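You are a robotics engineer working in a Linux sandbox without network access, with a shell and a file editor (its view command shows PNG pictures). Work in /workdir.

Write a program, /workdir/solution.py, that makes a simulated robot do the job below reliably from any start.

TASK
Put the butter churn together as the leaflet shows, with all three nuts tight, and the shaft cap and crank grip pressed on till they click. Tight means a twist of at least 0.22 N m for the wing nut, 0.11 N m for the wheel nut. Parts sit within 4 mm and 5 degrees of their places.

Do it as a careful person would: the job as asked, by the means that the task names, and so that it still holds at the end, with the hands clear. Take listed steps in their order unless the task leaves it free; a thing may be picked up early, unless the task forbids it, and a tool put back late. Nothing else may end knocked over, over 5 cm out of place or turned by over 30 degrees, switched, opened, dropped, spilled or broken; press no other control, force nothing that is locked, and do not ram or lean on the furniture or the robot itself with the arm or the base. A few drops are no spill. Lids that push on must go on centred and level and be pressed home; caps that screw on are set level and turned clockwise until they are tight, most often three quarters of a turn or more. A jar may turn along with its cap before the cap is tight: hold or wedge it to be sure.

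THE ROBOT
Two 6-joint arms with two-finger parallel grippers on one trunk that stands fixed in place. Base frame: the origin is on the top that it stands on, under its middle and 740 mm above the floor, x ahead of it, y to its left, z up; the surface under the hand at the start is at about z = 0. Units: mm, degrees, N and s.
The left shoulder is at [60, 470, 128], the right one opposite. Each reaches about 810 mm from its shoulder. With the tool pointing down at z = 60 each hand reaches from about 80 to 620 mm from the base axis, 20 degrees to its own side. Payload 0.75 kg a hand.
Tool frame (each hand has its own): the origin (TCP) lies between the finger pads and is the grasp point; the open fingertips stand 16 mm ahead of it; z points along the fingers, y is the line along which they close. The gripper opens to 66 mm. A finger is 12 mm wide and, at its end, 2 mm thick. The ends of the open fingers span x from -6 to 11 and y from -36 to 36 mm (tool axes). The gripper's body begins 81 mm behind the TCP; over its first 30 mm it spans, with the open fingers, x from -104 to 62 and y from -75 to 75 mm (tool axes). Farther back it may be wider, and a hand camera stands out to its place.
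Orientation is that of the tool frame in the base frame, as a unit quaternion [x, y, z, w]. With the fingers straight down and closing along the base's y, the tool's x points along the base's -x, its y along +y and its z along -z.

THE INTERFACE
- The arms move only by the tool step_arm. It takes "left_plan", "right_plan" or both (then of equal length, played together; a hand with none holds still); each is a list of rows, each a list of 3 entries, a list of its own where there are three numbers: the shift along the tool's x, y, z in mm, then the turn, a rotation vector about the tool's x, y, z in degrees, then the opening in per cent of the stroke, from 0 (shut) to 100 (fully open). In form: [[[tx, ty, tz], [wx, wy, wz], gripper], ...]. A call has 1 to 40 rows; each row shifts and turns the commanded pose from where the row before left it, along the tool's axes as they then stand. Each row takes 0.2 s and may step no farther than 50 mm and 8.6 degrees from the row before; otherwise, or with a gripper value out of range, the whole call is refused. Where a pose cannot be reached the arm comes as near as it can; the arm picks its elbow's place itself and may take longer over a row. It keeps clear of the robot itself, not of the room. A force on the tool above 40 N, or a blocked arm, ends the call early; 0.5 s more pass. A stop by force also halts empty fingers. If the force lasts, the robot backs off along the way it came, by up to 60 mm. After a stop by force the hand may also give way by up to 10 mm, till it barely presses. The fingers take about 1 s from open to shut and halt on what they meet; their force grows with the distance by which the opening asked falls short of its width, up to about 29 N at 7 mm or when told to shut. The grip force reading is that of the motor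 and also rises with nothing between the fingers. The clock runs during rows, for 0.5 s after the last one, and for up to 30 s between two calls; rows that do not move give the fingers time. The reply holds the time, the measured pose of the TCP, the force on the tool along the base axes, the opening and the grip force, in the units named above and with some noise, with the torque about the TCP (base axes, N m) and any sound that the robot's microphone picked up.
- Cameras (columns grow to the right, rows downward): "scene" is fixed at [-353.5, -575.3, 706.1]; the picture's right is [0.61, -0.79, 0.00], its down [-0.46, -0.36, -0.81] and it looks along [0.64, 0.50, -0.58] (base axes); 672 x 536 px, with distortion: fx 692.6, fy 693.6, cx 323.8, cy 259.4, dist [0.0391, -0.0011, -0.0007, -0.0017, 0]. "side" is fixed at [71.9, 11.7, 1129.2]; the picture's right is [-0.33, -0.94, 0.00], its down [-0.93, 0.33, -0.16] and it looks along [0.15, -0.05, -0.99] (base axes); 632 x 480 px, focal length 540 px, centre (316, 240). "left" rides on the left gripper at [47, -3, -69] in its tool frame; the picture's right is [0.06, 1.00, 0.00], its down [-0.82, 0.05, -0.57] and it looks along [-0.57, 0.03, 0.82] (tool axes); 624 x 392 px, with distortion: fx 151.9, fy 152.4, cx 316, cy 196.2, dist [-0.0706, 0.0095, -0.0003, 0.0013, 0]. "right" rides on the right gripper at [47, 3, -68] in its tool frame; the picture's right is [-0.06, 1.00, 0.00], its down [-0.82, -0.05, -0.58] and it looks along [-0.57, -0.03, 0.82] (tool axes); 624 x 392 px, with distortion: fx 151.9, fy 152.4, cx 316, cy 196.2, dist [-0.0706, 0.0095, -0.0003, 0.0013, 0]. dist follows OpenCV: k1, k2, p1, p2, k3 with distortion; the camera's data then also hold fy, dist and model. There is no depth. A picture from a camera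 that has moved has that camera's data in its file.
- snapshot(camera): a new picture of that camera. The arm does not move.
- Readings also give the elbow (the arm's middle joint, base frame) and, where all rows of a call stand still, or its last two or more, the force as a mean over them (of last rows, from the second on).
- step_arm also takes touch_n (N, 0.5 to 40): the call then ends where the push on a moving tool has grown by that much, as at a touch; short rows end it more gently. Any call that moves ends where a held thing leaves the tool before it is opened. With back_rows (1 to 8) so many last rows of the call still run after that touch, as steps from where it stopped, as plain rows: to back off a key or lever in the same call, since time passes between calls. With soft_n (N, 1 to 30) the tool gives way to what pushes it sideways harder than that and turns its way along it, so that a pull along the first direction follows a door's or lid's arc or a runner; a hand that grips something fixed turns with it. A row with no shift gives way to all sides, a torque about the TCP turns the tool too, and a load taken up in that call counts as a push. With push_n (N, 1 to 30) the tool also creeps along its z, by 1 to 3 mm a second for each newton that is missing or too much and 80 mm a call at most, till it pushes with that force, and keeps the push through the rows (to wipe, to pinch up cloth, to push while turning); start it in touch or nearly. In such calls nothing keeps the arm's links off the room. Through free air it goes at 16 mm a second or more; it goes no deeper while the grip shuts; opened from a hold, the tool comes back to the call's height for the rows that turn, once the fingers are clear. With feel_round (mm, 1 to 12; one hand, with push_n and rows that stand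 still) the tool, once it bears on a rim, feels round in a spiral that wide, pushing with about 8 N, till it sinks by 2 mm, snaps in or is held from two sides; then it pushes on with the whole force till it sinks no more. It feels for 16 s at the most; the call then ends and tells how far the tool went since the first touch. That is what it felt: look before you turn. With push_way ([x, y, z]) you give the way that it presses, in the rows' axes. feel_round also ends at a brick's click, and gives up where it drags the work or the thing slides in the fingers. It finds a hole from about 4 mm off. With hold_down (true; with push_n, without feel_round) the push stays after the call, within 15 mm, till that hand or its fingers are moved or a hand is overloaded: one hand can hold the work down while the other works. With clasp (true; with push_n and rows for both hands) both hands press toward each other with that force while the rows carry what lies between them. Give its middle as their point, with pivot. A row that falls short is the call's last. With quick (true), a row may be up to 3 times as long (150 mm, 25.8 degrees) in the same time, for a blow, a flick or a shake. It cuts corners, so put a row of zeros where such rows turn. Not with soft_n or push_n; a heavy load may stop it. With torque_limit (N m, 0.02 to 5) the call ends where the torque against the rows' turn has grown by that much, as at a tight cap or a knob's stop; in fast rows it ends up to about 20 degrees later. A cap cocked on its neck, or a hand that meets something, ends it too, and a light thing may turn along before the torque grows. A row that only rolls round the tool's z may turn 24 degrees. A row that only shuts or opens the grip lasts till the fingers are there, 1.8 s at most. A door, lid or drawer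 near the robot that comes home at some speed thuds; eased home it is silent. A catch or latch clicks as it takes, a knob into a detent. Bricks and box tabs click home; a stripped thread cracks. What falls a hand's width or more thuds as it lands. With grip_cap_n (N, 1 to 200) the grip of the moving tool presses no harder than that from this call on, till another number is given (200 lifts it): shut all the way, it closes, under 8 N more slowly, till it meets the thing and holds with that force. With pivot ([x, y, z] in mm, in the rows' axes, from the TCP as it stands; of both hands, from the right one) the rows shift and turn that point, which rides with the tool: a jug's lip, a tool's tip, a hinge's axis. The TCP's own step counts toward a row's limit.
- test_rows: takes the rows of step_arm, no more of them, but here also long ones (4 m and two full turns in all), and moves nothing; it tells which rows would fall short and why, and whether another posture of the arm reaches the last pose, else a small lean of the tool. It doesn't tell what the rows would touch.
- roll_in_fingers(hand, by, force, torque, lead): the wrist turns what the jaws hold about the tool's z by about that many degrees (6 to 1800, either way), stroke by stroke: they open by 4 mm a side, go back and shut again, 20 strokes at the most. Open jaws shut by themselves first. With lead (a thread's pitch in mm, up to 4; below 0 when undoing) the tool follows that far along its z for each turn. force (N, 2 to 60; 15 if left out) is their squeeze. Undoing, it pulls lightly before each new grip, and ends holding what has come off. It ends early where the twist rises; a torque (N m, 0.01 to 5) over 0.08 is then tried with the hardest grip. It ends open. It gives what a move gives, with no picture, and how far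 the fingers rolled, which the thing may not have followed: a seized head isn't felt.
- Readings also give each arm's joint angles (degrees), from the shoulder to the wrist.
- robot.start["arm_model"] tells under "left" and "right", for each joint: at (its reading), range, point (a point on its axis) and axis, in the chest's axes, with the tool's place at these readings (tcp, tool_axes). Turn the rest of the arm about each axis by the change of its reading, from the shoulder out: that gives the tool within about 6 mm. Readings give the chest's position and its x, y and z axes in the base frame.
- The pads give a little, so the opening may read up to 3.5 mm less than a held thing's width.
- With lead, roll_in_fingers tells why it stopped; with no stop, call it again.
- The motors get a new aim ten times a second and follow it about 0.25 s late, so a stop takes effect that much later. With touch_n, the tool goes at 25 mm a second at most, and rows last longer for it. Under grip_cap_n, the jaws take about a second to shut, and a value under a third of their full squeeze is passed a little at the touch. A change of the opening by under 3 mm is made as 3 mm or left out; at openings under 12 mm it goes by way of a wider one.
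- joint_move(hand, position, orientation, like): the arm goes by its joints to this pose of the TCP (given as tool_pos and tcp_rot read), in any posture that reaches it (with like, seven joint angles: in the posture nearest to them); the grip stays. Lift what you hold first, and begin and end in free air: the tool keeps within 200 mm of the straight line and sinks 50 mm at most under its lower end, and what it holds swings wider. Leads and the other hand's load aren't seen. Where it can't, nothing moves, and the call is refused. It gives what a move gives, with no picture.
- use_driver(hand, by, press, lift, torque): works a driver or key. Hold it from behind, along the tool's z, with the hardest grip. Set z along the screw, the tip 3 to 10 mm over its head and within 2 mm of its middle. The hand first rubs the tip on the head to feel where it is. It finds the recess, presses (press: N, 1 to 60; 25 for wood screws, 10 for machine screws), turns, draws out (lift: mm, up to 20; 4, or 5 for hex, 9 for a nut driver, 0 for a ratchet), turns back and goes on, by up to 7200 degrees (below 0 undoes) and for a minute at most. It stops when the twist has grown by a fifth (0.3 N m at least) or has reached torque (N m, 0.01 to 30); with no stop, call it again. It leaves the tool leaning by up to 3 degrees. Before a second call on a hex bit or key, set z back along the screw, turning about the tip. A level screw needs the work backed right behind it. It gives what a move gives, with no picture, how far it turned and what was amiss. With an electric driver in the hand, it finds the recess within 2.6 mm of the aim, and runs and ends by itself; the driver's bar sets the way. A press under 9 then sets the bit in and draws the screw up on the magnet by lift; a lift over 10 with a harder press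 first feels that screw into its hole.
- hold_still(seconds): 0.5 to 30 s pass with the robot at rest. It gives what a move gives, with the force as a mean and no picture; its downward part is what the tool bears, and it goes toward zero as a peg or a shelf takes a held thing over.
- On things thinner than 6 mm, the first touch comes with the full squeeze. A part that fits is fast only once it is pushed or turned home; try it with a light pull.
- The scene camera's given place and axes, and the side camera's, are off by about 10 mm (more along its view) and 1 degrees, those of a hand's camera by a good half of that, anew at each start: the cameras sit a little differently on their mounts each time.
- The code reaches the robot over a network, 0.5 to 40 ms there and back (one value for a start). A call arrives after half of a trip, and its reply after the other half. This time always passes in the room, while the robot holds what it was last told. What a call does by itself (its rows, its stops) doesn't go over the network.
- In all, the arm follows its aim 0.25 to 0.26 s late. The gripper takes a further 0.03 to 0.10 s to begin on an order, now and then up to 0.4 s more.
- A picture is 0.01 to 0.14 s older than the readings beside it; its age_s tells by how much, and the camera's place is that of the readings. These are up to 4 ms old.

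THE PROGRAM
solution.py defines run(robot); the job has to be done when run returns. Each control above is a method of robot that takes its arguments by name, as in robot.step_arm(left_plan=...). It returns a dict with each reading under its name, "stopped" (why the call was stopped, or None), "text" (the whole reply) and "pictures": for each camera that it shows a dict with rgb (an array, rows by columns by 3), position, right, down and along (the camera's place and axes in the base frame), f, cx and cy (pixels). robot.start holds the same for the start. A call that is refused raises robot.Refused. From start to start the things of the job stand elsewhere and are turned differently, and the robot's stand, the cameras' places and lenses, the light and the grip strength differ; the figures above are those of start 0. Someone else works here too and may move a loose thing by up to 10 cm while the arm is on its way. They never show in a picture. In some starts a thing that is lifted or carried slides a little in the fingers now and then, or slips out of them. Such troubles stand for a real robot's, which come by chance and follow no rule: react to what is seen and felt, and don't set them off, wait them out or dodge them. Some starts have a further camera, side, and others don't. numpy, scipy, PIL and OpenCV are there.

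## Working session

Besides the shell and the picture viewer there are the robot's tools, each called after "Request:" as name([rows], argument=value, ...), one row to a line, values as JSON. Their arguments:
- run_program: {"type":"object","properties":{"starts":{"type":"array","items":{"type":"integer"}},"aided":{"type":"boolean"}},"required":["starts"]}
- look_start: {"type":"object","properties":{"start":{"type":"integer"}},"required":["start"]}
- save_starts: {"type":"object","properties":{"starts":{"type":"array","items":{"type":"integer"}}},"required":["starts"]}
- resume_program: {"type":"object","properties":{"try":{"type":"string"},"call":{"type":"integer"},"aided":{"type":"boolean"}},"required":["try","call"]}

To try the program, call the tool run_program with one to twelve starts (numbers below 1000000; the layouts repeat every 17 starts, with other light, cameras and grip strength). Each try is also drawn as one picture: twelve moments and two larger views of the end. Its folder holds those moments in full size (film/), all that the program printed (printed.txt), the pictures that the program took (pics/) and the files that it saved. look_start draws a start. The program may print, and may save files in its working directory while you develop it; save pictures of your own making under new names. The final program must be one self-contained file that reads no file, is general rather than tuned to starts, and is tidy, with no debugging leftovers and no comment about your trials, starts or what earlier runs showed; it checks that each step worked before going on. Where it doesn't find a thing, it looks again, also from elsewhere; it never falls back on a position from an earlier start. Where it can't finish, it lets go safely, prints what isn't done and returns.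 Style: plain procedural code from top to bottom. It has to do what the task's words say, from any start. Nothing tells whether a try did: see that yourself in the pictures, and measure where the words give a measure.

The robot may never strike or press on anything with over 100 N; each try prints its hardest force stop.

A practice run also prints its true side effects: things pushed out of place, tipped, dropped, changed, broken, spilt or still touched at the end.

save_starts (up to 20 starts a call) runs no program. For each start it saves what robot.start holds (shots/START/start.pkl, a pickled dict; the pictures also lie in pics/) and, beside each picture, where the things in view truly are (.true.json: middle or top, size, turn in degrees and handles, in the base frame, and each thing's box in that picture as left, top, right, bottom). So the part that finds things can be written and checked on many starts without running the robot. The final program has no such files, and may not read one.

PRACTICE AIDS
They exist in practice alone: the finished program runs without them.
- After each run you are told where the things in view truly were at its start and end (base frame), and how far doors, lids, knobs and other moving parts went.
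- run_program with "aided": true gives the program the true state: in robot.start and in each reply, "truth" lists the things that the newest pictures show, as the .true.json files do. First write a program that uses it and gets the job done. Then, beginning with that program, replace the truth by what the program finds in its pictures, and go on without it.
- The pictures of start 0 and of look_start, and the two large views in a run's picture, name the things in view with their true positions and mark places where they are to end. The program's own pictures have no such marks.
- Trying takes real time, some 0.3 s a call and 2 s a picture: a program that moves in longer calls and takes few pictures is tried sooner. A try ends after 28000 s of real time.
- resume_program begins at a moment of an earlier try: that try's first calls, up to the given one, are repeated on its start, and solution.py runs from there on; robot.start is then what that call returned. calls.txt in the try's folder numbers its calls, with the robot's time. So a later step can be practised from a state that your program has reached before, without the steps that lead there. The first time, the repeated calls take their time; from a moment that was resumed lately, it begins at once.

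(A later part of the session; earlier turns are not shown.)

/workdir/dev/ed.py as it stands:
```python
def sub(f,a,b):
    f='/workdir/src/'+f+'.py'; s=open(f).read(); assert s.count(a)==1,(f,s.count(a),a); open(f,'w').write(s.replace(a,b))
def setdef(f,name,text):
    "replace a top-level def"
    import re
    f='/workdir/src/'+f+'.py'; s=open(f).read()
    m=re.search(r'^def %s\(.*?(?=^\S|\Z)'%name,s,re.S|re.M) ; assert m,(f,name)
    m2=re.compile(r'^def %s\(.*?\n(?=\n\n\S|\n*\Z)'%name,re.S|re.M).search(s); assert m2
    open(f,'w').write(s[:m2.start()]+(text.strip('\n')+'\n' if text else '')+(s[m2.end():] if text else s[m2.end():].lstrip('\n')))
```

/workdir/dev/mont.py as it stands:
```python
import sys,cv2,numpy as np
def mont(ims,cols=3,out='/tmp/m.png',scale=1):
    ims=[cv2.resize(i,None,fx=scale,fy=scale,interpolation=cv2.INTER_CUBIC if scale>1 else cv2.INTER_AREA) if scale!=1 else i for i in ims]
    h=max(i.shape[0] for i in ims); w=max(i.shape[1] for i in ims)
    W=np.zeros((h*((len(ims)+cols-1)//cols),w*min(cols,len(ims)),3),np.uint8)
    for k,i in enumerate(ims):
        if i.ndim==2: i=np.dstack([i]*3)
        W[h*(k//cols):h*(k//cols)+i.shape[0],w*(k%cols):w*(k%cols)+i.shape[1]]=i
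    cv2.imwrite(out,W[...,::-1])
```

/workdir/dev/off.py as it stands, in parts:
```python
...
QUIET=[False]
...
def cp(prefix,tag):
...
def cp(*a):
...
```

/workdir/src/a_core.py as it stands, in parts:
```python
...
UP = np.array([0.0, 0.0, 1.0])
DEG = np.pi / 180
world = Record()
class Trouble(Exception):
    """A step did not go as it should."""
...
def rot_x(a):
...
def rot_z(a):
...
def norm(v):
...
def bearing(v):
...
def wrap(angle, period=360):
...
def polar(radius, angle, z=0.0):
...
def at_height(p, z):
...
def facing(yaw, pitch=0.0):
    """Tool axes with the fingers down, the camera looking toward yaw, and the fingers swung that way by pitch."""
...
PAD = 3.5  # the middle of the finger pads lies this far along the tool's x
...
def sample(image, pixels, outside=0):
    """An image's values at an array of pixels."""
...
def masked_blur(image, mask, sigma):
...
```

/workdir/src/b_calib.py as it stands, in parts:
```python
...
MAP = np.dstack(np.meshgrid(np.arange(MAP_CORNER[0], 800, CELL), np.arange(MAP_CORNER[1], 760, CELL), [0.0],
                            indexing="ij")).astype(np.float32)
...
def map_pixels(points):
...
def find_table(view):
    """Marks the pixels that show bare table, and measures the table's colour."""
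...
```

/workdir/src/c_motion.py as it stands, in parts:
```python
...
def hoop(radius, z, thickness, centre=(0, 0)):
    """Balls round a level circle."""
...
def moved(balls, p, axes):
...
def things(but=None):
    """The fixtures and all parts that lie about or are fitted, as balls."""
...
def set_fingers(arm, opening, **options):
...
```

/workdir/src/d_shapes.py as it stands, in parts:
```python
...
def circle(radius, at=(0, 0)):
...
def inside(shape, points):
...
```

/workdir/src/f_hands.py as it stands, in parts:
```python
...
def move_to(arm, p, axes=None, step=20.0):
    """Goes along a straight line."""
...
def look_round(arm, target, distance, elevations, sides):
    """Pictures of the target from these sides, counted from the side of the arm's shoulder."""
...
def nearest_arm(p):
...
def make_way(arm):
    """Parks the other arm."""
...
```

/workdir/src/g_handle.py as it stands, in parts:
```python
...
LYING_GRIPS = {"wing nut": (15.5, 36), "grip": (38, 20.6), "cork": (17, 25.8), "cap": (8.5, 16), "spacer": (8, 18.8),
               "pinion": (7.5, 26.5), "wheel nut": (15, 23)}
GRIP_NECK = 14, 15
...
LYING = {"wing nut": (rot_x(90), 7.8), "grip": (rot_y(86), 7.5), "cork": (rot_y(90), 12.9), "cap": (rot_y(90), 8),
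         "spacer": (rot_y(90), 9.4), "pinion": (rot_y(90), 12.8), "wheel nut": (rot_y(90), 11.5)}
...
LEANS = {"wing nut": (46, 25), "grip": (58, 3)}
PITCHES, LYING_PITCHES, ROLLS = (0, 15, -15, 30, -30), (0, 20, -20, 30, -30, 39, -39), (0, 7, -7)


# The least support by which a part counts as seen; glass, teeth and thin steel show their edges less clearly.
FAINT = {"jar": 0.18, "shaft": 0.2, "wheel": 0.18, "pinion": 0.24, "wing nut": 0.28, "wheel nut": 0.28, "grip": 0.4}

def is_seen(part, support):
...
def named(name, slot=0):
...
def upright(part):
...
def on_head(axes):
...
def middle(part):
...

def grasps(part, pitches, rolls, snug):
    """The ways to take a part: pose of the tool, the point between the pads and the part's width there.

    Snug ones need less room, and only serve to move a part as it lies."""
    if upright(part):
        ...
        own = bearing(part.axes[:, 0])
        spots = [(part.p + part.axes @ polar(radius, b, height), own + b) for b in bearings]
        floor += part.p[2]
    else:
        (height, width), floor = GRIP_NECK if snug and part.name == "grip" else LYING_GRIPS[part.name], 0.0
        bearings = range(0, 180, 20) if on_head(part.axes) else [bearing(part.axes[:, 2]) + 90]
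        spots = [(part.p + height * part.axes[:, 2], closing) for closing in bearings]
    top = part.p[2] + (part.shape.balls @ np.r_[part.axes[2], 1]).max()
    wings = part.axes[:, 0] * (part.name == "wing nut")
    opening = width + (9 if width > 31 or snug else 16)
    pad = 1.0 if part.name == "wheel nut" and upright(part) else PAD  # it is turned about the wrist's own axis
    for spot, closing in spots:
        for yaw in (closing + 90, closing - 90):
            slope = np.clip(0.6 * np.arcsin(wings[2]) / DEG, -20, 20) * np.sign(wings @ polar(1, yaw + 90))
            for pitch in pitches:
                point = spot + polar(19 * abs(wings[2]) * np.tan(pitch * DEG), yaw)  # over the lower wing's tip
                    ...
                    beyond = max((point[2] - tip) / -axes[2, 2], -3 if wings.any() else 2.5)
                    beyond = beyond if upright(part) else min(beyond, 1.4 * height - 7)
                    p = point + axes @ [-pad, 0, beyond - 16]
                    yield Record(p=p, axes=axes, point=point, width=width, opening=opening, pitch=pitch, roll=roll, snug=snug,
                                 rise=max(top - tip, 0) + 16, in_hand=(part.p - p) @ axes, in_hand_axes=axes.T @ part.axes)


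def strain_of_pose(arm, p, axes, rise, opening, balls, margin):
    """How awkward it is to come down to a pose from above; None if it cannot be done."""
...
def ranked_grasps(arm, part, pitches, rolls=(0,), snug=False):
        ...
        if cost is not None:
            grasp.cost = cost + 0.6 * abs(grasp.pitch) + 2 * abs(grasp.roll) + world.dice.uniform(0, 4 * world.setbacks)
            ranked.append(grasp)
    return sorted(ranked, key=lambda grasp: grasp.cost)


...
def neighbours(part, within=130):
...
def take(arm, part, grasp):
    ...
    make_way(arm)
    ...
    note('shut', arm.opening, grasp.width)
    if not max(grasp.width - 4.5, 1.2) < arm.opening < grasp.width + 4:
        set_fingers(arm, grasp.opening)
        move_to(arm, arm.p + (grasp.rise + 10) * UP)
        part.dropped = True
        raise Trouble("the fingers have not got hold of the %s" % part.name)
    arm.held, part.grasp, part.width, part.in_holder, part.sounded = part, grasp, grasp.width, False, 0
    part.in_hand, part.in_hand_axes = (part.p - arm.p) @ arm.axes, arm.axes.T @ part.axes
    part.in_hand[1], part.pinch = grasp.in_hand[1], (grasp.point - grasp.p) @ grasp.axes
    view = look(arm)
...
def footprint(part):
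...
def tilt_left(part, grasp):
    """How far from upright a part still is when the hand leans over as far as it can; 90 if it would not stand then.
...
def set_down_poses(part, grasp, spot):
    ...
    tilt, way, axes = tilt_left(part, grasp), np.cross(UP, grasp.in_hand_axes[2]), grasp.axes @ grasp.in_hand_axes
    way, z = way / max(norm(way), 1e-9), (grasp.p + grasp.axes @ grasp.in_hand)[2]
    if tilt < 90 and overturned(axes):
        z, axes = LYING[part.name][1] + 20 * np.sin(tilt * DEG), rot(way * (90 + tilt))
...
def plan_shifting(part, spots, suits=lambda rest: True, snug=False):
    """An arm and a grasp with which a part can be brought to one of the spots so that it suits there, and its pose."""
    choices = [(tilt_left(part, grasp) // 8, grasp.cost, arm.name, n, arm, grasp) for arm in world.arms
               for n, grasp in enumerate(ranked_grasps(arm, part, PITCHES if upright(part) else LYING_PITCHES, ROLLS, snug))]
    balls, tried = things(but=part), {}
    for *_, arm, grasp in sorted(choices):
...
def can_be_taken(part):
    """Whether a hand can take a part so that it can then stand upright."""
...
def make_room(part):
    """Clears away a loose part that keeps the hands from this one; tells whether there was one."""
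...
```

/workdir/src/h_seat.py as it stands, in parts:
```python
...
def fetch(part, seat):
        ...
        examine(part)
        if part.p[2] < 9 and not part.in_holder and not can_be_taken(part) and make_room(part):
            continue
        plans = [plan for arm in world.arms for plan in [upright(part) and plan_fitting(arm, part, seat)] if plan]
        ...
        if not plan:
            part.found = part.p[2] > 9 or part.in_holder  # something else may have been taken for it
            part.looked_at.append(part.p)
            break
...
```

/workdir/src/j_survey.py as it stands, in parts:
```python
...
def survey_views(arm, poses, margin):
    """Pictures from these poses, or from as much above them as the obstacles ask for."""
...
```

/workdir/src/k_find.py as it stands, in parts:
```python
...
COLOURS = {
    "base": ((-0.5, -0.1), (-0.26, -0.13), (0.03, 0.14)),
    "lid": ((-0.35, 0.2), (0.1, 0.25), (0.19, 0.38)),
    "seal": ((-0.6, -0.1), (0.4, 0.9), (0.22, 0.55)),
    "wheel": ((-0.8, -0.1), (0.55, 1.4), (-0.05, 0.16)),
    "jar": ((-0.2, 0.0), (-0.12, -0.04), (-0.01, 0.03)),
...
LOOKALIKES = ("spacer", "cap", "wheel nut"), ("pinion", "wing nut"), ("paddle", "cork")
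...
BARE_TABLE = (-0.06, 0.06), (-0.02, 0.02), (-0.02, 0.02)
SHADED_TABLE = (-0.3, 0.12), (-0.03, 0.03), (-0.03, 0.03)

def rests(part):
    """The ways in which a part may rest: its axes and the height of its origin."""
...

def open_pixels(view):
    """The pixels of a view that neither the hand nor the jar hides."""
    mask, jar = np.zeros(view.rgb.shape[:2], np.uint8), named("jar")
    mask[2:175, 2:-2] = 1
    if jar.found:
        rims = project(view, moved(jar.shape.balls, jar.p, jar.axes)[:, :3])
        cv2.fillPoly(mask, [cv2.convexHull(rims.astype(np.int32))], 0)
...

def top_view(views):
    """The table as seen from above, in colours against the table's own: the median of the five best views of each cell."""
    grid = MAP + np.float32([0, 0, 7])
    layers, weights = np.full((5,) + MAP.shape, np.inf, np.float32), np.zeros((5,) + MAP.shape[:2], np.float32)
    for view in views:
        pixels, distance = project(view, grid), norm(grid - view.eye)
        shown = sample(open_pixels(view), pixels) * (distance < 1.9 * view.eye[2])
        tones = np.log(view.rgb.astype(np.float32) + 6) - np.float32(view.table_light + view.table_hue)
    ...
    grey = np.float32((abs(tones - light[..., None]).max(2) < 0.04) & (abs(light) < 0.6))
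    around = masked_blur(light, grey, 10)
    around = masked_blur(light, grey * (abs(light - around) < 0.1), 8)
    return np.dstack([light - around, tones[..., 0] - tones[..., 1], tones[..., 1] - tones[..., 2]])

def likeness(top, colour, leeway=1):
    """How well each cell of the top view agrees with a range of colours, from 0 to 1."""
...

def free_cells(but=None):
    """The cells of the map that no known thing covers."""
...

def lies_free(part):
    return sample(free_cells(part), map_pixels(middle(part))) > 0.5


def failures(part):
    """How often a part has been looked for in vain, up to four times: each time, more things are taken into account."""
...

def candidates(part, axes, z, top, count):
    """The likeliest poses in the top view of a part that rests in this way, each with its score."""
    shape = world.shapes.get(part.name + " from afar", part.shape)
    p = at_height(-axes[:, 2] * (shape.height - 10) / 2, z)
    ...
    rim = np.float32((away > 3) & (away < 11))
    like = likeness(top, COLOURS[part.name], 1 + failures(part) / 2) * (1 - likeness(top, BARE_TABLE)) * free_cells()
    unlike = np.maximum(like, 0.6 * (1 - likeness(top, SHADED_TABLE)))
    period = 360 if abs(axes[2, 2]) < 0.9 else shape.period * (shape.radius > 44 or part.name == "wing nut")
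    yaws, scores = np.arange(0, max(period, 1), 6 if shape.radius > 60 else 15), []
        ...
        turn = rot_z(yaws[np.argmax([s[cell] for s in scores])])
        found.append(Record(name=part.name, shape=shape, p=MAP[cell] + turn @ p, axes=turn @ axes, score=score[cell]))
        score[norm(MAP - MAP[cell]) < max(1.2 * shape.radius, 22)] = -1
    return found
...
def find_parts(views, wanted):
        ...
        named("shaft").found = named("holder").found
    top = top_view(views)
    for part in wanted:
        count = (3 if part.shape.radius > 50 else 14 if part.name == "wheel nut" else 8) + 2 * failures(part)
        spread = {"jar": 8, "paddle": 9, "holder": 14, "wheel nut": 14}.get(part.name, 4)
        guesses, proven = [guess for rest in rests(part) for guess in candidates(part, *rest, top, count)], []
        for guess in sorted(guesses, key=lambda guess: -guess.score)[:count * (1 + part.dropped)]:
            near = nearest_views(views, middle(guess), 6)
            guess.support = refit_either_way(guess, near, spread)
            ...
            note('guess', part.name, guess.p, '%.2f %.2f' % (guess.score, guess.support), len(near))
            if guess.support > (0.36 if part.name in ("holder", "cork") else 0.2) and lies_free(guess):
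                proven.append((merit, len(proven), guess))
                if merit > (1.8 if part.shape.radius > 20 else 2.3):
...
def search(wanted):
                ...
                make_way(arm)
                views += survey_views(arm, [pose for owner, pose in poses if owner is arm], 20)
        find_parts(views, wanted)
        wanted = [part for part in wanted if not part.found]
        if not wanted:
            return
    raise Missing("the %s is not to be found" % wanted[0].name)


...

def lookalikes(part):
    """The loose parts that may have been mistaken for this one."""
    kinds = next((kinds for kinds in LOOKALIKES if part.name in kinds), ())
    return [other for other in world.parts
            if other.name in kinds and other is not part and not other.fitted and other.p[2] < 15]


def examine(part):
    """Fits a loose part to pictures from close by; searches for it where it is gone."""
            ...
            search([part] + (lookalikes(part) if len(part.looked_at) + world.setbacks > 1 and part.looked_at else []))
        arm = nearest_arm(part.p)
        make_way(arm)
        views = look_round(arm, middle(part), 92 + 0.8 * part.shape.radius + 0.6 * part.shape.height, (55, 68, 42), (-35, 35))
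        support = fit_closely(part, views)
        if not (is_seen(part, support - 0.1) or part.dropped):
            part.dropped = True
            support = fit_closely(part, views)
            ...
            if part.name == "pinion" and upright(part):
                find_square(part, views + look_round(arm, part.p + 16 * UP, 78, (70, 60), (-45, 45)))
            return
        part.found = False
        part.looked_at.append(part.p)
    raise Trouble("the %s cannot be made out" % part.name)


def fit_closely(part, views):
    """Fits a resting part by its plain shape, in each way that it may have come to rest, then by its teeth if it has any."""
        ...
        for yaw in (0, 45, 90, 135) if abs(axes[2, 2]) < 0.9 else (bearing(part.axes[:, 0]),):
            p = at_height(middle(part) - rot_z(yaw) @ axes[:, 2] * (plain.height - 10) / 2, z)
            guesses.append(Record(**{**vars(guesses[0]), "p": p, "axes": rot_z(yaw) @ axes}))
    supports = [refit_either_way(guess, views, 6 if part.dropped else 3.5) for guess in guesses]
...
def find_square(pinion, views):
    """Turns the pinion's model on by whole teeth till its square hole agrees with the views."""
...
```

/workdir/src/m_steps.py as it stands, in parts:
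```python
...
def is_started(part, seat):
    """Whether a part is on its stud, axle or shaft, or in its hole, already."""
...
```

```bash
cd /workdir; cat src/l_base.py; sed -n 1,30p src/a_core.py; grep -n "def facing" -A6 src/a_core.py; grep -n "def look" -A8 src/a_core.py; grep -n "def make_view" -A22 src/a_core.py
```

```text
# ---------------------------------------------------------------- making room, and drawing the base within reach

WORK_REACH = 465, 500, 515  # how far from a shoulder the hand can stand upright over the shaft, the axle and a stud
TRAIL = 110  # the base swings in behind the stud that it is drawn by, like a trailer of this length


def overreach(p, axes, arm):
    """By how much a base with this pose stands too far from an arm."""
    axle = p + AXLE * np.sign(axes[0, 1]) * axes[:, 1]
    stud = p + STUD * np.sign(axes[:, 0] @ (p - arm.shoulder)) * axes[:, 0]
    return (norm((np.array([p, axle, stud]) - arm.shoulder)[:, :2]) - WORK_REACH).max()


def drawn(p, axes, arm, length):
    """The poses (place, axes, stud) through which the base goes while its nearer stud is drawn toward a shoulder."""
    side = np.sign(axes[:, 0] @ (arm.shoulder - p))
    stud, poses = p + side * STUD * axes[:, 0], []
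    way = polar(1, bearing(arm.shoulder - stud))
    for _ in range(int(length / 10)):
        axes = rot_z(10 / TRAIL * np.cross(side * axes[:, 0], way)[2] / DEG) @ axes
        stud = stud + 10 * way
        poses.append((stud - side * STUD * axes[:, 0], axes, stud))
    return poses


def in_the_way(base, poses):
    """The things that the base, or the hand on its stud, would come too near on this way, and by how much."""
    others = [(part, footprint(part)) for part in world.parts if part.found and part is not base and part.name != "shaft"]
    fixed = np.vstack([TRUNK[TRUNK[:, 2] < 150], world.leaflet_balls[world.leaflet_balls[:, 2] < 60]])
    others.append((None, fixed * [1, 1, 0, 1]))
    near = []
    for part, balls in others:
        gaps = np.array([(box_gap((balls[:, :3] - p) @ axes, (-95, -65, -99), (95, 65, 99)) - balls[:, 3]).min()
                         for p, axes, _ in [(base.p, base.axes, None)] + poses])
        lack = (np.minimum(gaps[0] - 1, 10 + 0.5 * np.arange(len(gaps))) - gaps).max()
        if part and part.name == "holder":
            lack = max([lack] + [60 - norm(stud - part.p) for _, _, stud in poses])
        if lack > 0:
            near.append((part, lack))
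    return near


def shaft_pitch(p):
    """How far the hand that takes the shaft must lean to bring it over this place."""
    arm = nearest_arm(named("shaft").p)
    out = bearing(p - arm.shoulder)
    return next((pitch for pitch in range(0, 45, 5) if within_reach(arm, at_height(p, 280), facing(out, pitch), 594)), 200)


def plan_drawing(base):
    """The arm that is to work on the churn, the next pull (arm, length), the base's way, and the parts in that way."""
    plans = []
    for worker, helper in (world.arms, world.arms[::-1]):
        for first in (0, 30, 60, 90, 120):
            poses = drawn(base.p, base.axes, helper, first)
            p, axes = poses[-1][:2] if poses else (base.p, base.axes)
            if first or overreach(p, axes, worker) > 10:
                onward = drawn(p, axes, worker, 400)
                poses += onward[:1 + sum(overreach(*pose[:2], worker) > 0 for pose in onward)]
            near = in_the_way(base, poses)
            cost = sum(1 + 0.5 * lack if part is None or part.name == "holder" else 1 + 0.5 * (part.name == "jar")
                       for part, lack in near)
            cost += len(poses) / 15 + 0.7 * (first > 0) + shaft_pitch(poses[-1][0] if poses else p) / 14
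            cost -= 0.5 * (worker is world.worker)
            plans.append((cost, len(plans), worker, (helper, first) if first else (worker, 10 * len(poses)), poses,
                          [part for part, _ in near if part and part.name != "holder"]))
    note('plans', [(plan[2].name, round(plan[0], 1), plan[3][1], len(plan[4]), [part.name for part in plan[5]]) for plan in sorted(plans)[:4]])
    return min(plans)[2:]


def pull_base(arm, base, length):
    """Draws the base toward the arm's shoulder by its nearer stud."""
    stud = min((base.p + base.axes @ [side * STUD, 0, 85] for side in (1, -1)), key=lambda p: norm(p - arm.shoulder))
    out, balls = bearing(stud - arm.shoulder), things(but=base)
    poses = [(strain_of_pose(arm, stud - PAD * axes[:, 0], axes, 100, 30, balls, 5), pitch, turn, axes)
             for pitch in range(0, 45, 10) for turn in range(-90, 91, 30) for axes in [facing(out + turn, pitch)]]
    poses = [(cost + 0.5 * pitch + 0.1 * abs(turn), turn, pitch, axes) for cost, pitch, turn, axes in poses if cost is not None]
    if not poses:
        raise Trouble("the base cannot be taken hold of")
    axes = min(poses)[3]
    grip = stud - PAD * axes[:, 0]
    make_way(arm)
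    set_fingers(arm, 30)
    travel(arm, grip + 100 * UP, axes)
    if refit(base, [look(arm)], 2) < 0.25:
        raise Trouble("the base is not where it was")
    settle(arm, grip + 90 * UP, axes, 1.5, tries=2)
    move_to(arm, grip)
    set_fingers(arm, 0)
    start, poses = arm.p, drawn(base.p, base.axes, arm, length + 40)
    for _ in range(length // 15 + 4 if arm.opening > 2 else 0):
        left = length - norm((arm.p - start)[:2])
        if left < 5 or shift(arm, polar(-min(left, 25), out) + (start[2] - arm.p[2]) * UP, step=5):
            break
        note('pull', arm.p - start, arm.force)
    relax(arm)
    set_fingers(arm, 30)
    base.p, base.axes, _ = poses[np.clip(int(norm((arm.p - start)[:2]) / 10 - 0.5), 0, len(poses) - 1)]
    move_to(arm, arm.p + 95 * UP)
    views = look_round(arm, base.p + 30 * UP, 260, (60, 72), (0,))
    base.found = refit(base, views, 9) > 0.3
    note('pulled', base.found, base.p, seen('base'))


def place_base():
    """Draws the base to where one arm can work on it from above, clearing its way first."""
    base = named("base")
    for _ in range(16):
        examine(base)
        world.worker, (arm, length), poses, blocking = plan_drawing(base)
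        if not poses:
            return
        way = [np.r_[p + axes @ [x, 0, 0], 85] for p, axes, _ in poses for x in (-45, 45)]
        way = [np.array(way + [np.r_[poses[-1][0], 135]])]
        while blocking:
            cleared = next((part for part in blocking if clear_away(part, way)), None)
            if cleared is None:
                break
            blocking = [part for part in blocking if part is not cleared]
        pull_base(arm, base, length if length < 110 else 80)
    raise Trouble("the base cannot be brought within reach")


def clear_round_churn():
    """Moves away the parts that no hand could get at once the churn stands."""
    base = named("base")
    stand_ins = [Record(**{**vars(named(name)), "p": base.p + z * UP, "axes": rot_z(lid_yaw()), "found": True})
                 for name, z in (("jar", 10), ("lid", 125))]
    stand_ins.append(Record(**{**vars(named("wheel")), "p": stand_ins[1].p + stand_ins[1].axes @ [0, AXLE, 26]}))
    for part in sorted(world.parts, key=lambda part: -norm(part.p - base.p)):
        if part.name in GRIPS and part.name not in ("jar", "shaft") and norm(part.p - base.p) < 220:
            others = [other for other in world.parts if other.name in ("base", "holder") or other is part]
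            everything, world.parts = world.parts, others + stand_ins
            cramped = not can_be_taken(part)
            world.parts = everything
            if cramped:
                note('cramped', part.name)
                clear_away(part, [np.array([np.r_[base.p, 140]])])
"""Assembles the butter churn in the order of its leaflet, with the two hand cameras as the only eyes."""
import re
from functools import cache
from itertools import islice, product
from types import SimpleNamespace as Record

import cv2
import numpy as np
from scipy import ndimage
from scipy.optimize import least_squares, linear_sum_assignment
from scipy.spatial.transform import Rotation

HANDS = ("left", "right")
UP = np.array([0.0, 0.0, 1.0])
DEG = np.pi / 180
world = Record()


class Trouble(Exception):
    """A step did not go as it should."""


class Missing(Trouble):
    """A part was looked for all over the table, in vain."""


# ---------------------------------------------------------------- geometry

def rot(vector):
    """Rotation matrix of a rotation vector in degrees."""
73:def facing(yaw, pitch=0.0):
74-    """Tool axes with the fingers down, the camera looking toward yaw, and the fingers swung that way by pitch."""
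75-    return rot_z(yaw) @ rot_y(180 - pitch)
76-
77-
78-# ---------------------------------------------------------------- the arms
79-
177:def look(arm):
178-    return make_view(arm, world.robot.snapshot(camera=arm.name)["pictures"][arm.name])
179-
180-
181-def project(view, points):
182-    """Pixels of points; those beside or behind the camera come out far off the picture."""
183-    c = (points - view.eye) @ view.frame
184-    depth = np.maximum(c[..., 2], 0.28 * norm(c[..., :2]) + 1e-6)
185-    x, y = c[..., 0] / depth, c[..., 1] / depth
167:def make_view(arm, camera):
168-    axes = picture_axes(camera) @ arm.mount_axes.T
169-    q = inverse(np.array(camera["position"]) - axes @ arm.mount - arm.shoulder, axes)
170-    matrix = np.array([[camera["f"], 0, camera["cx"]], [0, camera.get("fy", camera["f"]), camera["cy"]], [0, 0, 1]])
171-    view = Record(arm=arm, q=q, rgb=camera["rgb"], matrix=matrix, dist=np.array(camera.get("dist", [0] * 5), float),
172-                  opening=arm.opening)
173-    place_camera(view)
174-    return view
175-
176-
177-def look(arm):
178-    return make_view(arm, world.robot.snapshot(camera=arm.name)["pictures"][arm.name])
179-
180-
181-def project(view, points):
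182-    """Pixels of points; those beside or behind the camera come out far off the picture."""
183-    c = (points - view.eye) @ view.frame
184-    depth = np.maximum(c[..., 2], 0.28 * norm(c[..., :2]) + 1e-6)
185-    x, y = c[..., 0] / depth, c[..., 1] / depth
186-    k1, k2, p1, p2, k3 = view.dist
187-    r = x * x + y * y
188-    k = 1 + r * (k1 + r * (k2 + r * k3))
189-    u = view.matrix[0, 0] * (x * k + 2 * p1 * x * y + p2 * (r + 2 * x * x)) + view.matrix[0, 2]
```

```bash
cd /workdir; cat > dev/t103.py <<'E'
exec(open('dev/off.py').read())
QUIET[0]=True
rng=np.random.default_rng(0)
res=[]
for run in ('057_start152','057_start157','057_start160','057_start161','057_start163'):
    cp(run,'s9'); base=named('base'); part=named('wing nut',1)
    n=0
    while n<14:
        loc=np.r_[rng.uniform(-115,115),rng.uniform(-85,85),0]
        plate=abs(loc[0])<92 and abs(loc[1])<62
        if not plate and abs(loc[0])<107 and abs(loc[1])<77: continue
        if norm(loc)<70 or min(norm(loc-[72,0,0]),norm(loc+[72,0,0]))<17: continue
        n+=1; g=10*plate
        A=rot_z(rng.uniform(0,360))@LYING['wing nut'][0]; at=base.p+base.axes@loc+(g+7.8)*UP
        part.axes=A; part.p=at-A[:,2]*10; part.found=True
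        balls=things(but=part)
        def ok(closings,pitches,width,rolls=(0,7,-7),incl=False):
            for arm in world.arms:
                for c in closings:
                    for yaw in (c+90,c-90):
                        for pitch in pitches:
                            for roll in rolls:
                                axes=rot_z(yaw)@rot_x(roll)@facing(0,pitch)
                                w=width or 2*abs((moved(part.shape.balls,part.p,part.axes)[:,:3]-at)@axes[:,1]).max()
                                p=at+axes@[-PAD,0,3-16]
                                if strain_of_pose(arm,p,axes,0 if incl else 42,w+9,balls,0) is not None: return 1
            return 0
        b=bearing(A[:,2])
        res.append((plate,ok([b+90],LYING_PITCHES,36),ok([b+90],LYING_PITCHES+(50,-50),36) or ok([b],LYING_PITCHES+(50,-50),20),ok(range(0,180,15),(30,-30,45,-45,60,-60),None,(0,),True),ok(range(0,180,15),(30,-30,45,-45,60,-60),None,(0,))))
res=np.array(res,float)
for pl in (1,0): print('plate',pl,(res[:,0]==pl).sum(),res[res[:,0]==pl,1:].mean(0))
E
time python3 dev/t103.py
```

```text
plate 1 36 [0.44 0.83 0.97 0.97]
plate 0 34 [0.71 0.88 0.97 0.91]
real	0m10.888s
user	0m10.922s
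sys	0m0.092s
```

```bash
cd /workdir; cat > /tmp/e.py <<'E'
exec(open('/workdir/dev/ed.py').read())
sub('g_handle','''def grasps(part, pitches, rolls, snug):''','''def ground(p):
    """The height of what a loose thing at this place rests on: the lid, the base's plate or the table."""
    base = named("base")
    if p[2] > LEDGES["lid"] and named("lid").fitted:
        return LEDGES["lid"]
    return LEDGES["base"] * (base.fitted and (abs((p - base.p) @ base.axes)[:2] < (95, 65)).all())


def spots_of_lying(part, snug):
    """Where a part on its side or head can be pinched: the point, the closing line's bearing, the width, and the risk."""
    height, width = GRIP_NECK if snug and part.name == "grip" else LYING_GRIPS[part.name]
    point, across = part.p + height * part.axes[:, 2], bearing(part.axes[:, 2]) + 90
    if on_head(part.axes):
        return [(point, closing, width, 0) for closing in range(0, 180, 20)]
    spots, round_middle = [(point, across, width, 0)], moved(part.shape.balls, part.p - middle(part), part.axes)
    for turn in range(30, 180, 30) if snug else ():
        width = 2 * (abs(round_middle[:, :3] @ polar(1, across + turn)) + round_middle[:, 3]).max()
        spots.append((middle(part), across + turn, min(width, 56), 25 if turn == 90 else 50))
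    return spots


def grasps(part, pitches, rolls, snug):''')
sub('g_handle','''        spots = [(part.p + part.axes @ polar(radius, b, height), own + b) for b in bearings]
        floor += part.p[2]
    else:
        (height, width), floor = GRIP_NECK if snug and part.name == "grip" else LYING_GRIPS[part.name], 0.0
        bearings = range(0, 180, 20) if on_head(part.axes) else [bearing(part.axes[:, 2]) + 90]
        spots = [(part.p + height * part.axes[:, 2], closing) for closing in bearings]
''','''        spots, floor = [(part.p + part.axes @ polar(radius, b, height), own + b, width, 0) for b in bearings], floor + part.p[2]
    else:
        spots, floor = spots_of_lying(part, snug), ground(middle(part))
''')
sub('g_handle','''    opening = width + (9 if width > 31 or snug else 16)
''','')
sub('g_handle','''    for spot, closing in spots:
        for yaw in (closing + 90, closing - 90):
            slope = np.clip(0.6 * np.arcsin(wings[2]) / DEG, -20, 20) * np.sign(wings @ polar(1, yaw + 90))
''','''    for spot, closing, width, risk in spots:
        opening = width + (9 if width > 31 or snug else 16)
        for yaw in (closing + 90, closing - 90):
            slope = np.clip(0.6 * np.arcsin(wings[2]) / DEG, -20, 20) * np.cos((bearing(wings) - yaw - 90) * DEG)
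''')
sub('g_handle','''                    beyond = beyond if upright(part) else min(beyond, 1.4 * height - 7)
''','''                    beyond = beyond if upright(part) else min(beyond, 1.4 * norm(spot - part.p) - 7)
''')
sub('g_handle','''                    yield Record(p=p, axes=axes, point=point, width=width, opening=opening, pitch=pitch, roll=roll, snug=snug,
                                 rise=max(top - tip, 0) + 16, in_hand=(part.p - p) @ axes, in_hand_axes=axes.T @ part.axes)
''','''                    yield Record(p=p, axes=axes, point=point, width=width, opening=opening, pitch=pitch, roll=roll, snug=snug,
                                 rise=max(top - tip, 0) + 16, in_hand=(part.p - p) @ axes, in_hand_axes=axes.T @ part.axes,
                                 cost=risk + 0.6 * abs(pitch) + 2 * abs(roll), ground=ground(middle(part)))
''')
sub('g_handle','''            grasp.cost = cost + 0.6 * abs(grasp.pitch) + 2 * abs(grasp.roll) + world.dice.uniform(0, 4 * world.setbacks)
''','''            grasp.cost += cost + world.dice.uniform(0, 4 * world.setbacks)
''')
sub('g_handle','''PITCHES, LYING_PITCHES, ROLLS = (0, 15, -15, 30, -30), (0, 20, -20, 30, -30, 39, -39), (0, 7, -7)
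''','''PITCHES, LYING_PITCHES, ROLLS = (0, 15, -15, 30, -30), (0, 20, -20, 30, -30, 39, -39), (0, 7, -7)
SNUG_PITCHES = LYING_PITCHES + (50, -50)
# The parts of the churn on whose level tops a dropped part may come to rest, and the heights of these.
LEDGES = {"base": 10, "lid": 139}
''')
sub('g_handle','''    if not max(grasp.width - 4.5, 1.2) < arm.opening < grasp.width + 4:
        set_fingers(arm, grasp.opening)
        move_to(arm, arm.p + (grasp.rise + 10) * UP)
        part.dropped = True
        raise Trouble("the fingers have not got hold of the %s" % part.name)
    arm.held, part.grasp, part.width, part.in_holder, part.sounded = part, grasp, grasp.width, False, 0
''','''    least = 6 if grasp.snug and not upright(part) else max(grasp.width - 4.5, 1.2)  # it may turn in a snug grasp
    if not least < arm.opening < grasp.width + 4:
        set_fingers(arm, grasp.opening)
        move_to(arm, arm.p + (grasp.rise + 10) * UP)
        part.dropped = True
        raise Trouble("the fingers have not got hold of the %s" % part.name)
    arm.held, part.grasp, part.width, part.in_holder, part.sounded = part, grasp, min(grasp.width, arm.opening + 2), False, 0
''')
sub('g_handle','''    way, z = way / max(norm(way), 1e-9), (grasp.p + grasp.axes @ grasp.in_hand)[2]
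''','''    way, z = way / max(norm(way), 1e-9), (grasp.p + grasp.axes @ grasp.in_hand)[2] - grasp.ground
''')
sub('g_handle','''    choices = [(tilt_left(part, grasp) // 8, grasp.cost, arm.name, n, arm, grasp) for arm in world.arms
               for n, grasp in enumerate(ranked_grasps(arm, part, PITCHES if upright(part) else LYING_PITCHES, ROLLS, snug))]
''','''    pitches = SNUG_PITCHES if snug else PITCHES if upright(part) else LYING_PITCHES
    choices = [(tilt_left(part, grasp) // 8, grasp.cost, arm.name, n, arm, grasp) for arm in world.arms
               for n, grasp in enumerate(ranked_grasps(arm, part, pitches, ROLLS, snug))]
''')
sub('h_seat','''        if part.p[2] < 9 and not part.in_holder and not can_be_taken(part) and make_room(part):
''','''        if not (ground(middle(part)) or part.in_holder or can_be_taken(part)) and make_room(part):
''')
sub('h_seat','''            part.found = part.p[2] > 9 or part.in_holder  # something else may have been taken for it
''','''            part.found = part.in_holder or is_started(part, seat)  # something else may have been taken for it
''')
E
python3 /tmp/e.py; grep -n "def masked_blur" -A4 src/a_core.py; grep -n "part.width\|\.width" src/*.py | cut -c1-140
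```

```text
219:def masked_blur(image, mask, sigma):
220-    return blur(image * mask, sigma) / (blur(mask, sigma) + 1e-4)
221-
222-
src/c_motion.py:156:    if part and arm.grip == 0 and (told or arm.opening < max(0.5 * part.width - 2, 1)):
src/g_handle.py:207:    note('shut', arm.opening, grasp.width)
src/g_handle.py:208:    least = 6 if grasp.snug and not upright(part) else max(grasp.width - 4.5, 1.2)  # it may turn in a snug grasp
src/g_handle.py:209:    if not least < arm.opening < grasp.width + 4:
src/g_handle.py:214:    arm.held, part.grasp, part.width, part.in_holder, part.sounded = part, grasp, min(grasp.width, arm.opening + 2), Fal
src/i_screw.py:31:    return nut.grasp.width - 6 < arm.opening < nut.grasp.width + 3
```

```bash
cd /workdir; cat > /tmp/e.py <<'E'
exec(open('/workdir/dev/ed.py').read())
sub('g_handle','''beyond = beyond if upright(part) else min(beyond, 1.4 * norm(spot - part.p) - 7)''','''beyond = beyond if upright(part) or snug else min(beyond, 1.4 * norm(spot - part.p) - 7)''')
sub('k_find','''def open_pixels(view):
    """The pixels of a view that neither the hand nor the jar hides."""
    mask, jar = np.zeros(view.rgb.shape[:2], np.uint8), named("jar")
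    mask[2:175, 2:-2] = 1
    if jar.found:
''','''def ledges(part):
    """The names of the churn's parts on which this one may have come to rest."""
    return [name for name in LEDGES if part.dropped and part.name in LYING and named(name).fitted]


def open_pixels(view, level):
    """The pixels of a view in which neither the hand nor the jar hides what lies at a level."""
    mask, jar = np.zeros(view.rgb.shape[:2], np.uint8), named("jar")
    mask[2:175, 2:-2] = 1
    if jar.found and level < LEDGES["lid"]:
''')
sub('k_find','''def top_view(views):
    """The table as seen from above, in colours against the table's own: the median of the five best views of each cell."""
    grid = MAP + np.float32([0, 0, 7])
''','''def top_view(views, level):
    """A level as seen from above, in colours against the table's own: the median of the five best views of each cell."""
    grid = MAP + np.float32([0, 0, level + 7])
''')
sub('k_find','''sample(open_pixels(view), pixels)''','''sample(open_pixels(view, level), pixels)''')
sub('k_find','''    around = masked_blur(light, grey, 10)
    around = masked_blur(light, grey * (abs(light - around) < 0.1), 8)
''','''    around = masked_blur(light, grey, 10)
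    around = masked_blur(light, grey * (abs(light - around) < 0.1), 16 if level else 8)
''')
setdef('k_find','free_cells','''def free_cells(but):
    """The cells of the table that no other known thing covers. A dropped part may have pushed a small one aside."""
    free = np.ones(MAP.shape[:2], np.float32)
    feet = [hoop(105, 0, 8, arm.shoulder[:2]) for arm in world.arms] + [hoop(60, 0, 8, (-10, 0))]
    stand = (world.leaflet_balls[:, None, :2] + circle(23)[::8]).reshape(-1, 2)
    known = [part for part in world.parts if part.found and part is not but and not (part.fitted and part.name != "base")
             and not (but.dropped and part.name in LYING and part.name not in kinds_like(but))]
    for balls in feet + [stand] + [footprint(part) for part in known]:
        outline = cv2.convexHull(np.round(map_pixels(balls)).astype(np.int32))
        cv2.fillPoly(free, [outline], 0)
        cv2.polylines(free, [outline], True, 0, 2 if but.dropped else 5)
    return free


def ledge_cells(level):
    """The cells of a level top of the churn on which nothing stands."""
    solid = [np.any([inside(part.shape, (MAP.reshape(-1, 3) + z * UP - part.p) @ part.axes)
                     for part in world.parts if part.fitted], 0).reshape(MAP.shape[:2]) for z in (level - 2, level + 3)]
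    return np.float32(ndimage.binary_dilation(solid[0], iterations=2) & ~ndimage.binary_dilation(solid[1]))
''')
setdef('k_find','lies_free','''def lies_free(part):
    level = ground(middle(part))
    return sample(ledge_cells(level) if level else free_cells(getattr(part, "stands_for", part)), map_pixels(middle(part))) > 0.5
''')
sub('k_find','''def candidates(part, axes, z, top, count):
    """The likeliest poses in the top view of a part that rests in this way, each with its score."""
''','''def candidates(part, axes, z, ledge, top, count):
    """The likeliest poses in the top view of a part that rests in this way on a ledge or the table, each with its score."""
''')
sub('k_find','''    like = likeness(top, COLOURS[part.name], 1 + failures(part) / 2) * (1 - likeness(top, BARE_TABLE)) * free_cells()
    unlike = np.maximum(like, 0.6 * (1 - likeness(top, SHADED_TABLE)))
''','''    like = likeness(top, COLOURS[part.name], 1 + failures(part) / 2) * (1 - likeness(top, COLOURS.get(ledge, BARE_TABLE)))
    like *= ledge_cells(LEDGES[ledge]) if ledge else free_cells(part)
    unlike = like if ledge else np.maximum(like, 0.6 * (1 - likeness(top, SHADED_TABLE)))
''')
sub('k_find','''        found.append(Record(name=part.name, shape=shape, p=MAP[cell] + turn @ p, axes=turn @ axes, score=score[cell]))
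''','''        found.append(Record(name=part.name, shape=shape, p=MAP[cell] + turn @ p + LEDGES.get(ledge, 0) * UP, axes=turn @ axes,
                            score=score[cell] - 0.15 * bool(ledge), stands_for=part))
''')
sub('k_find','''    top = top_view(views)
    for part in wanted:
''','''    top = cache(lambda ledge: top_view(views, LEDGES.get(ledge, 0)))
    for part in wanted:
''')
sub('k_find','''        guesses, proven = [guess for rest in rests(part) for guess in candidates(part, *rest, top, count)], []
        for guess in sorted(guesses, key=lambda guess: -guess.score)[:count * (1 + part.dropped)]:
''','''        guesses, proven = [guess for ledge in [None] + ledges(part) for rest in rests(part)
                           for guess in candidates(part, *rest, ledge, top(ledge), 3 if ledge else count)], []
        for guess in sorted(guesses, key=lambda guess: -guess.score)[:count * (1 + part.dropped + bool(ledges(part)))]:
''')
sub('k_find','''            if guess.support > (0.36 if part.name in ("holder", "cork") else 0.2) and lies_free(guess):
''','''            if guess.support > (0.36 if part.name in ("holder", "cork") or ground(middle(guess)) else 0.2) and lies_free(guess):
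''')
sub('k_find','''            top = top_view(views)
''','''            top.cache_clear()
''')
sub('k_find','''                views += survey_views(arm, [pose for owner, pose in poses if owner is arm], 20)
''','''                views += survey_views(arm, [pose for owner, pose in poses if owner is arm], 20)
            if arm is world.worker and any(map(ledges, wanted)):
                make_way(arm)
                for view in look_round(arm, named("base").p + 80 * UP, 210, (58, 72), (-100, -35, 35, 100)):
                    find_table(view)
                    views.append(view)
''')
setdef('k_find','lookalikes','''def lookalikes(part):
    """The loose parts that may have been mistaken for this one."""
    return [other for other in world.parts
            if other.name in kinds_like(part) and other is not part and not other.fitted and other.p[2] < 15]
''')
sub('k_find','''def rests(part):''','''def kinds_like(part):
    return next((kinds for kinds in LOOKALIKES if part.name in kinds), ())


def rests(part):''')
sub('k_find','''        arm = nearest_arm(part.p)
        make_way(arm)
        views = look_round(arm, middle(part), 92 + 0.8 * part.shape.radius + 0.6 * part.shape.height, (55, 68, 42), (-35, 35))
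        support = fit_closely(part, views)
''','''        arm = nearest_arm(part.p)
        make_way(arm)
        views = look_round(arm, middle(part), 92 + 0.8 * part.shape.radius + 0.6 * part.shape.height, (55, 68, 42),
                           open_sides(arm, part))
        support = fit_closely(part, views)
''')
sub('k_find','''                find_square(part, views + look_round(arm, part.p + 16 * UP, 78, (70, 60), (-45, 45)))
            return
''','''                find_square(part, views + look_round(arm, part.p + 16 * UP, 78, (70, 60), (-45, 45)))
            for other in neighbours(part, 50) if searched and part.dropped else ():
                if other.name in LYING and not other.fitted:
                    other.dropped = True
                    other.found = is_seen(other, fit_closely(other, views) - 0.1)
            return
''')
sub('k_find','''def examine(part):''','''def open_sides(arm, part):
    """The sides from which to look at a loose part: the arm's own, or the one away from the churn if it lies by its foot."""
    out = middle(part) - named("base").p
    if named("jar").fitted and norm(out[:2]) < 130 and out[2] < 60:
        return wrap(bearing(out) - bearing(arm.shoulder - part.p) + np.array([-80, -30, 30, 80]))
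    return -35, 35


def examine(part):''')
sub('k_find','''            p = at_height(middle(part) - rot_z(yaw) @ axes[:, 2] * (plain.height - 10) / 2, z)
''','''            p = at_height(middle(part) - rot_z(yaw) @ axes[:, 2] * (plain.height - 10) / 2, z + ground(middle(part)))
''')
E
python3 /tmp/e.py; cat dev/t80.py | head -40
```

```text
exec(open('/workdir/dev/off.py').read())
import re,os
QUIET[0]=True
KINDS=sys.argv[1].split(',')
for run in sys.argv[2:]:
    run=os.path.basename(run)
    try:
        d=loadrun(run); F=[e for e in d['log'] if e['tag']=='find']; V=[]
        for e in F:
            if e['call']==F[0]['call']:
                v=unpack(d,e['view']); find_table(v); V.append(v)
        cp(run,'s1')
    except Exception as ex: print(run,'skip',repr(ex)[:50]); continue
    for v in V: v.arm=armof(v.arm.name)
    N=open('/workdir/runs/%s/notes.txt'%run).read(); out=run
    W=[p for p in world.parts if p.name in KINDS]; old=[p.p for p in W]
    for p in W: p.p=np.zeros(3); p.looked_at=[]; p.dropped=False
    G=[]; note=lambda *a:G.append(a)
    find_parts(V,W)
    for p,o in zip(W,old):
        m=re.search(r'examine %s .*<at\((-?\d+),(-?\d+)\)'%p.name,N); t=np.array([float(m[1]),float(m[2])]) if m else o[:2]
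        g=[a for a in G if a[0]=='guess' and a[1]==p.name]; rank=[n for n,a in enumerate(g) if norm(a[2][:2]-t)<22]
        out+=' | %s %s old %3.0f new %3.0f rank %s %s'%(p.name[:5],p.found,norm(o[:2]-t),norm(p.p[:2]-t),rank[:1],g[rank[0]][3] if rank else '')
    print(out,flush=True)
```

```bash
cd /workdir; ls; wc src/*.py; cat build.sh; ls runs | tail -20
```

```text
build.sh
dev
old
pics
runs
shots
solution.py
src
start0
tab.py
   222   1061   7945 src/a_core.py
   107    723   5552 src/b_calib.py
   319   1972  14544 src/c_motion.py
   173   1145   9991 src/d_shapes.py
   181   1335   9711 src/e_fit.py
   168   1112   7595 src/f_hands.py
   443   3040  21641 src/g_handle.py
   262   1777  12895 src/h_seat.py
   171    995   7213 src/i_screw.py
   114    749   5568 src/j_survey.py
   382   2591  20481 src/k_find.py
   140   1048   7329 src/l_base.py
   225   1403  10825 src/m_steps.py
    27     87    835 src/z_main.py
  2934  19038 142125 total
#!/bin/bash
# ./build.sh            -> final;  ./build.sh dev/main.py [run tag] -> dev build (optionally with an embedded checkpoint)
cd /workdir
if [ -z "$1" ]; then python3 dev/final.py; else
cat src/[a-y]_*.py dev/log.py $1 > solution.py
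if [ -n "$2" ]; then python3 - "$2" "$3" >> solution.py <<'P'
import sys,zlib,base64,pickle,glob
f=glob.glob('/workdir/runs/%s*/cp_%s.pkl'%(sys.argv[1],sys.argv[2]))[0]; b=open(f,'rb').read()
print('\nSTATE=%r'%base64.b64encode(zlib.compress(b)))
print('resume',f.split('/')[-2],'call',pickle.loads(b)[0],file=sys.stderr)
P
else echo "STATE=None" >> solution.py; fi; fi
python3 -c "import ast;ast.parse(open('/workdir/solution.py').read())"
055_start149
055_start150
055_start151
056_start142
056_start143
056_start145
056_start150
056_start151
057_start152
057_start153
057_start154
057_start156
057_start157
057_start158
057_start159
057_start160
057_start161
057_start162
057_start163
057_start164
```

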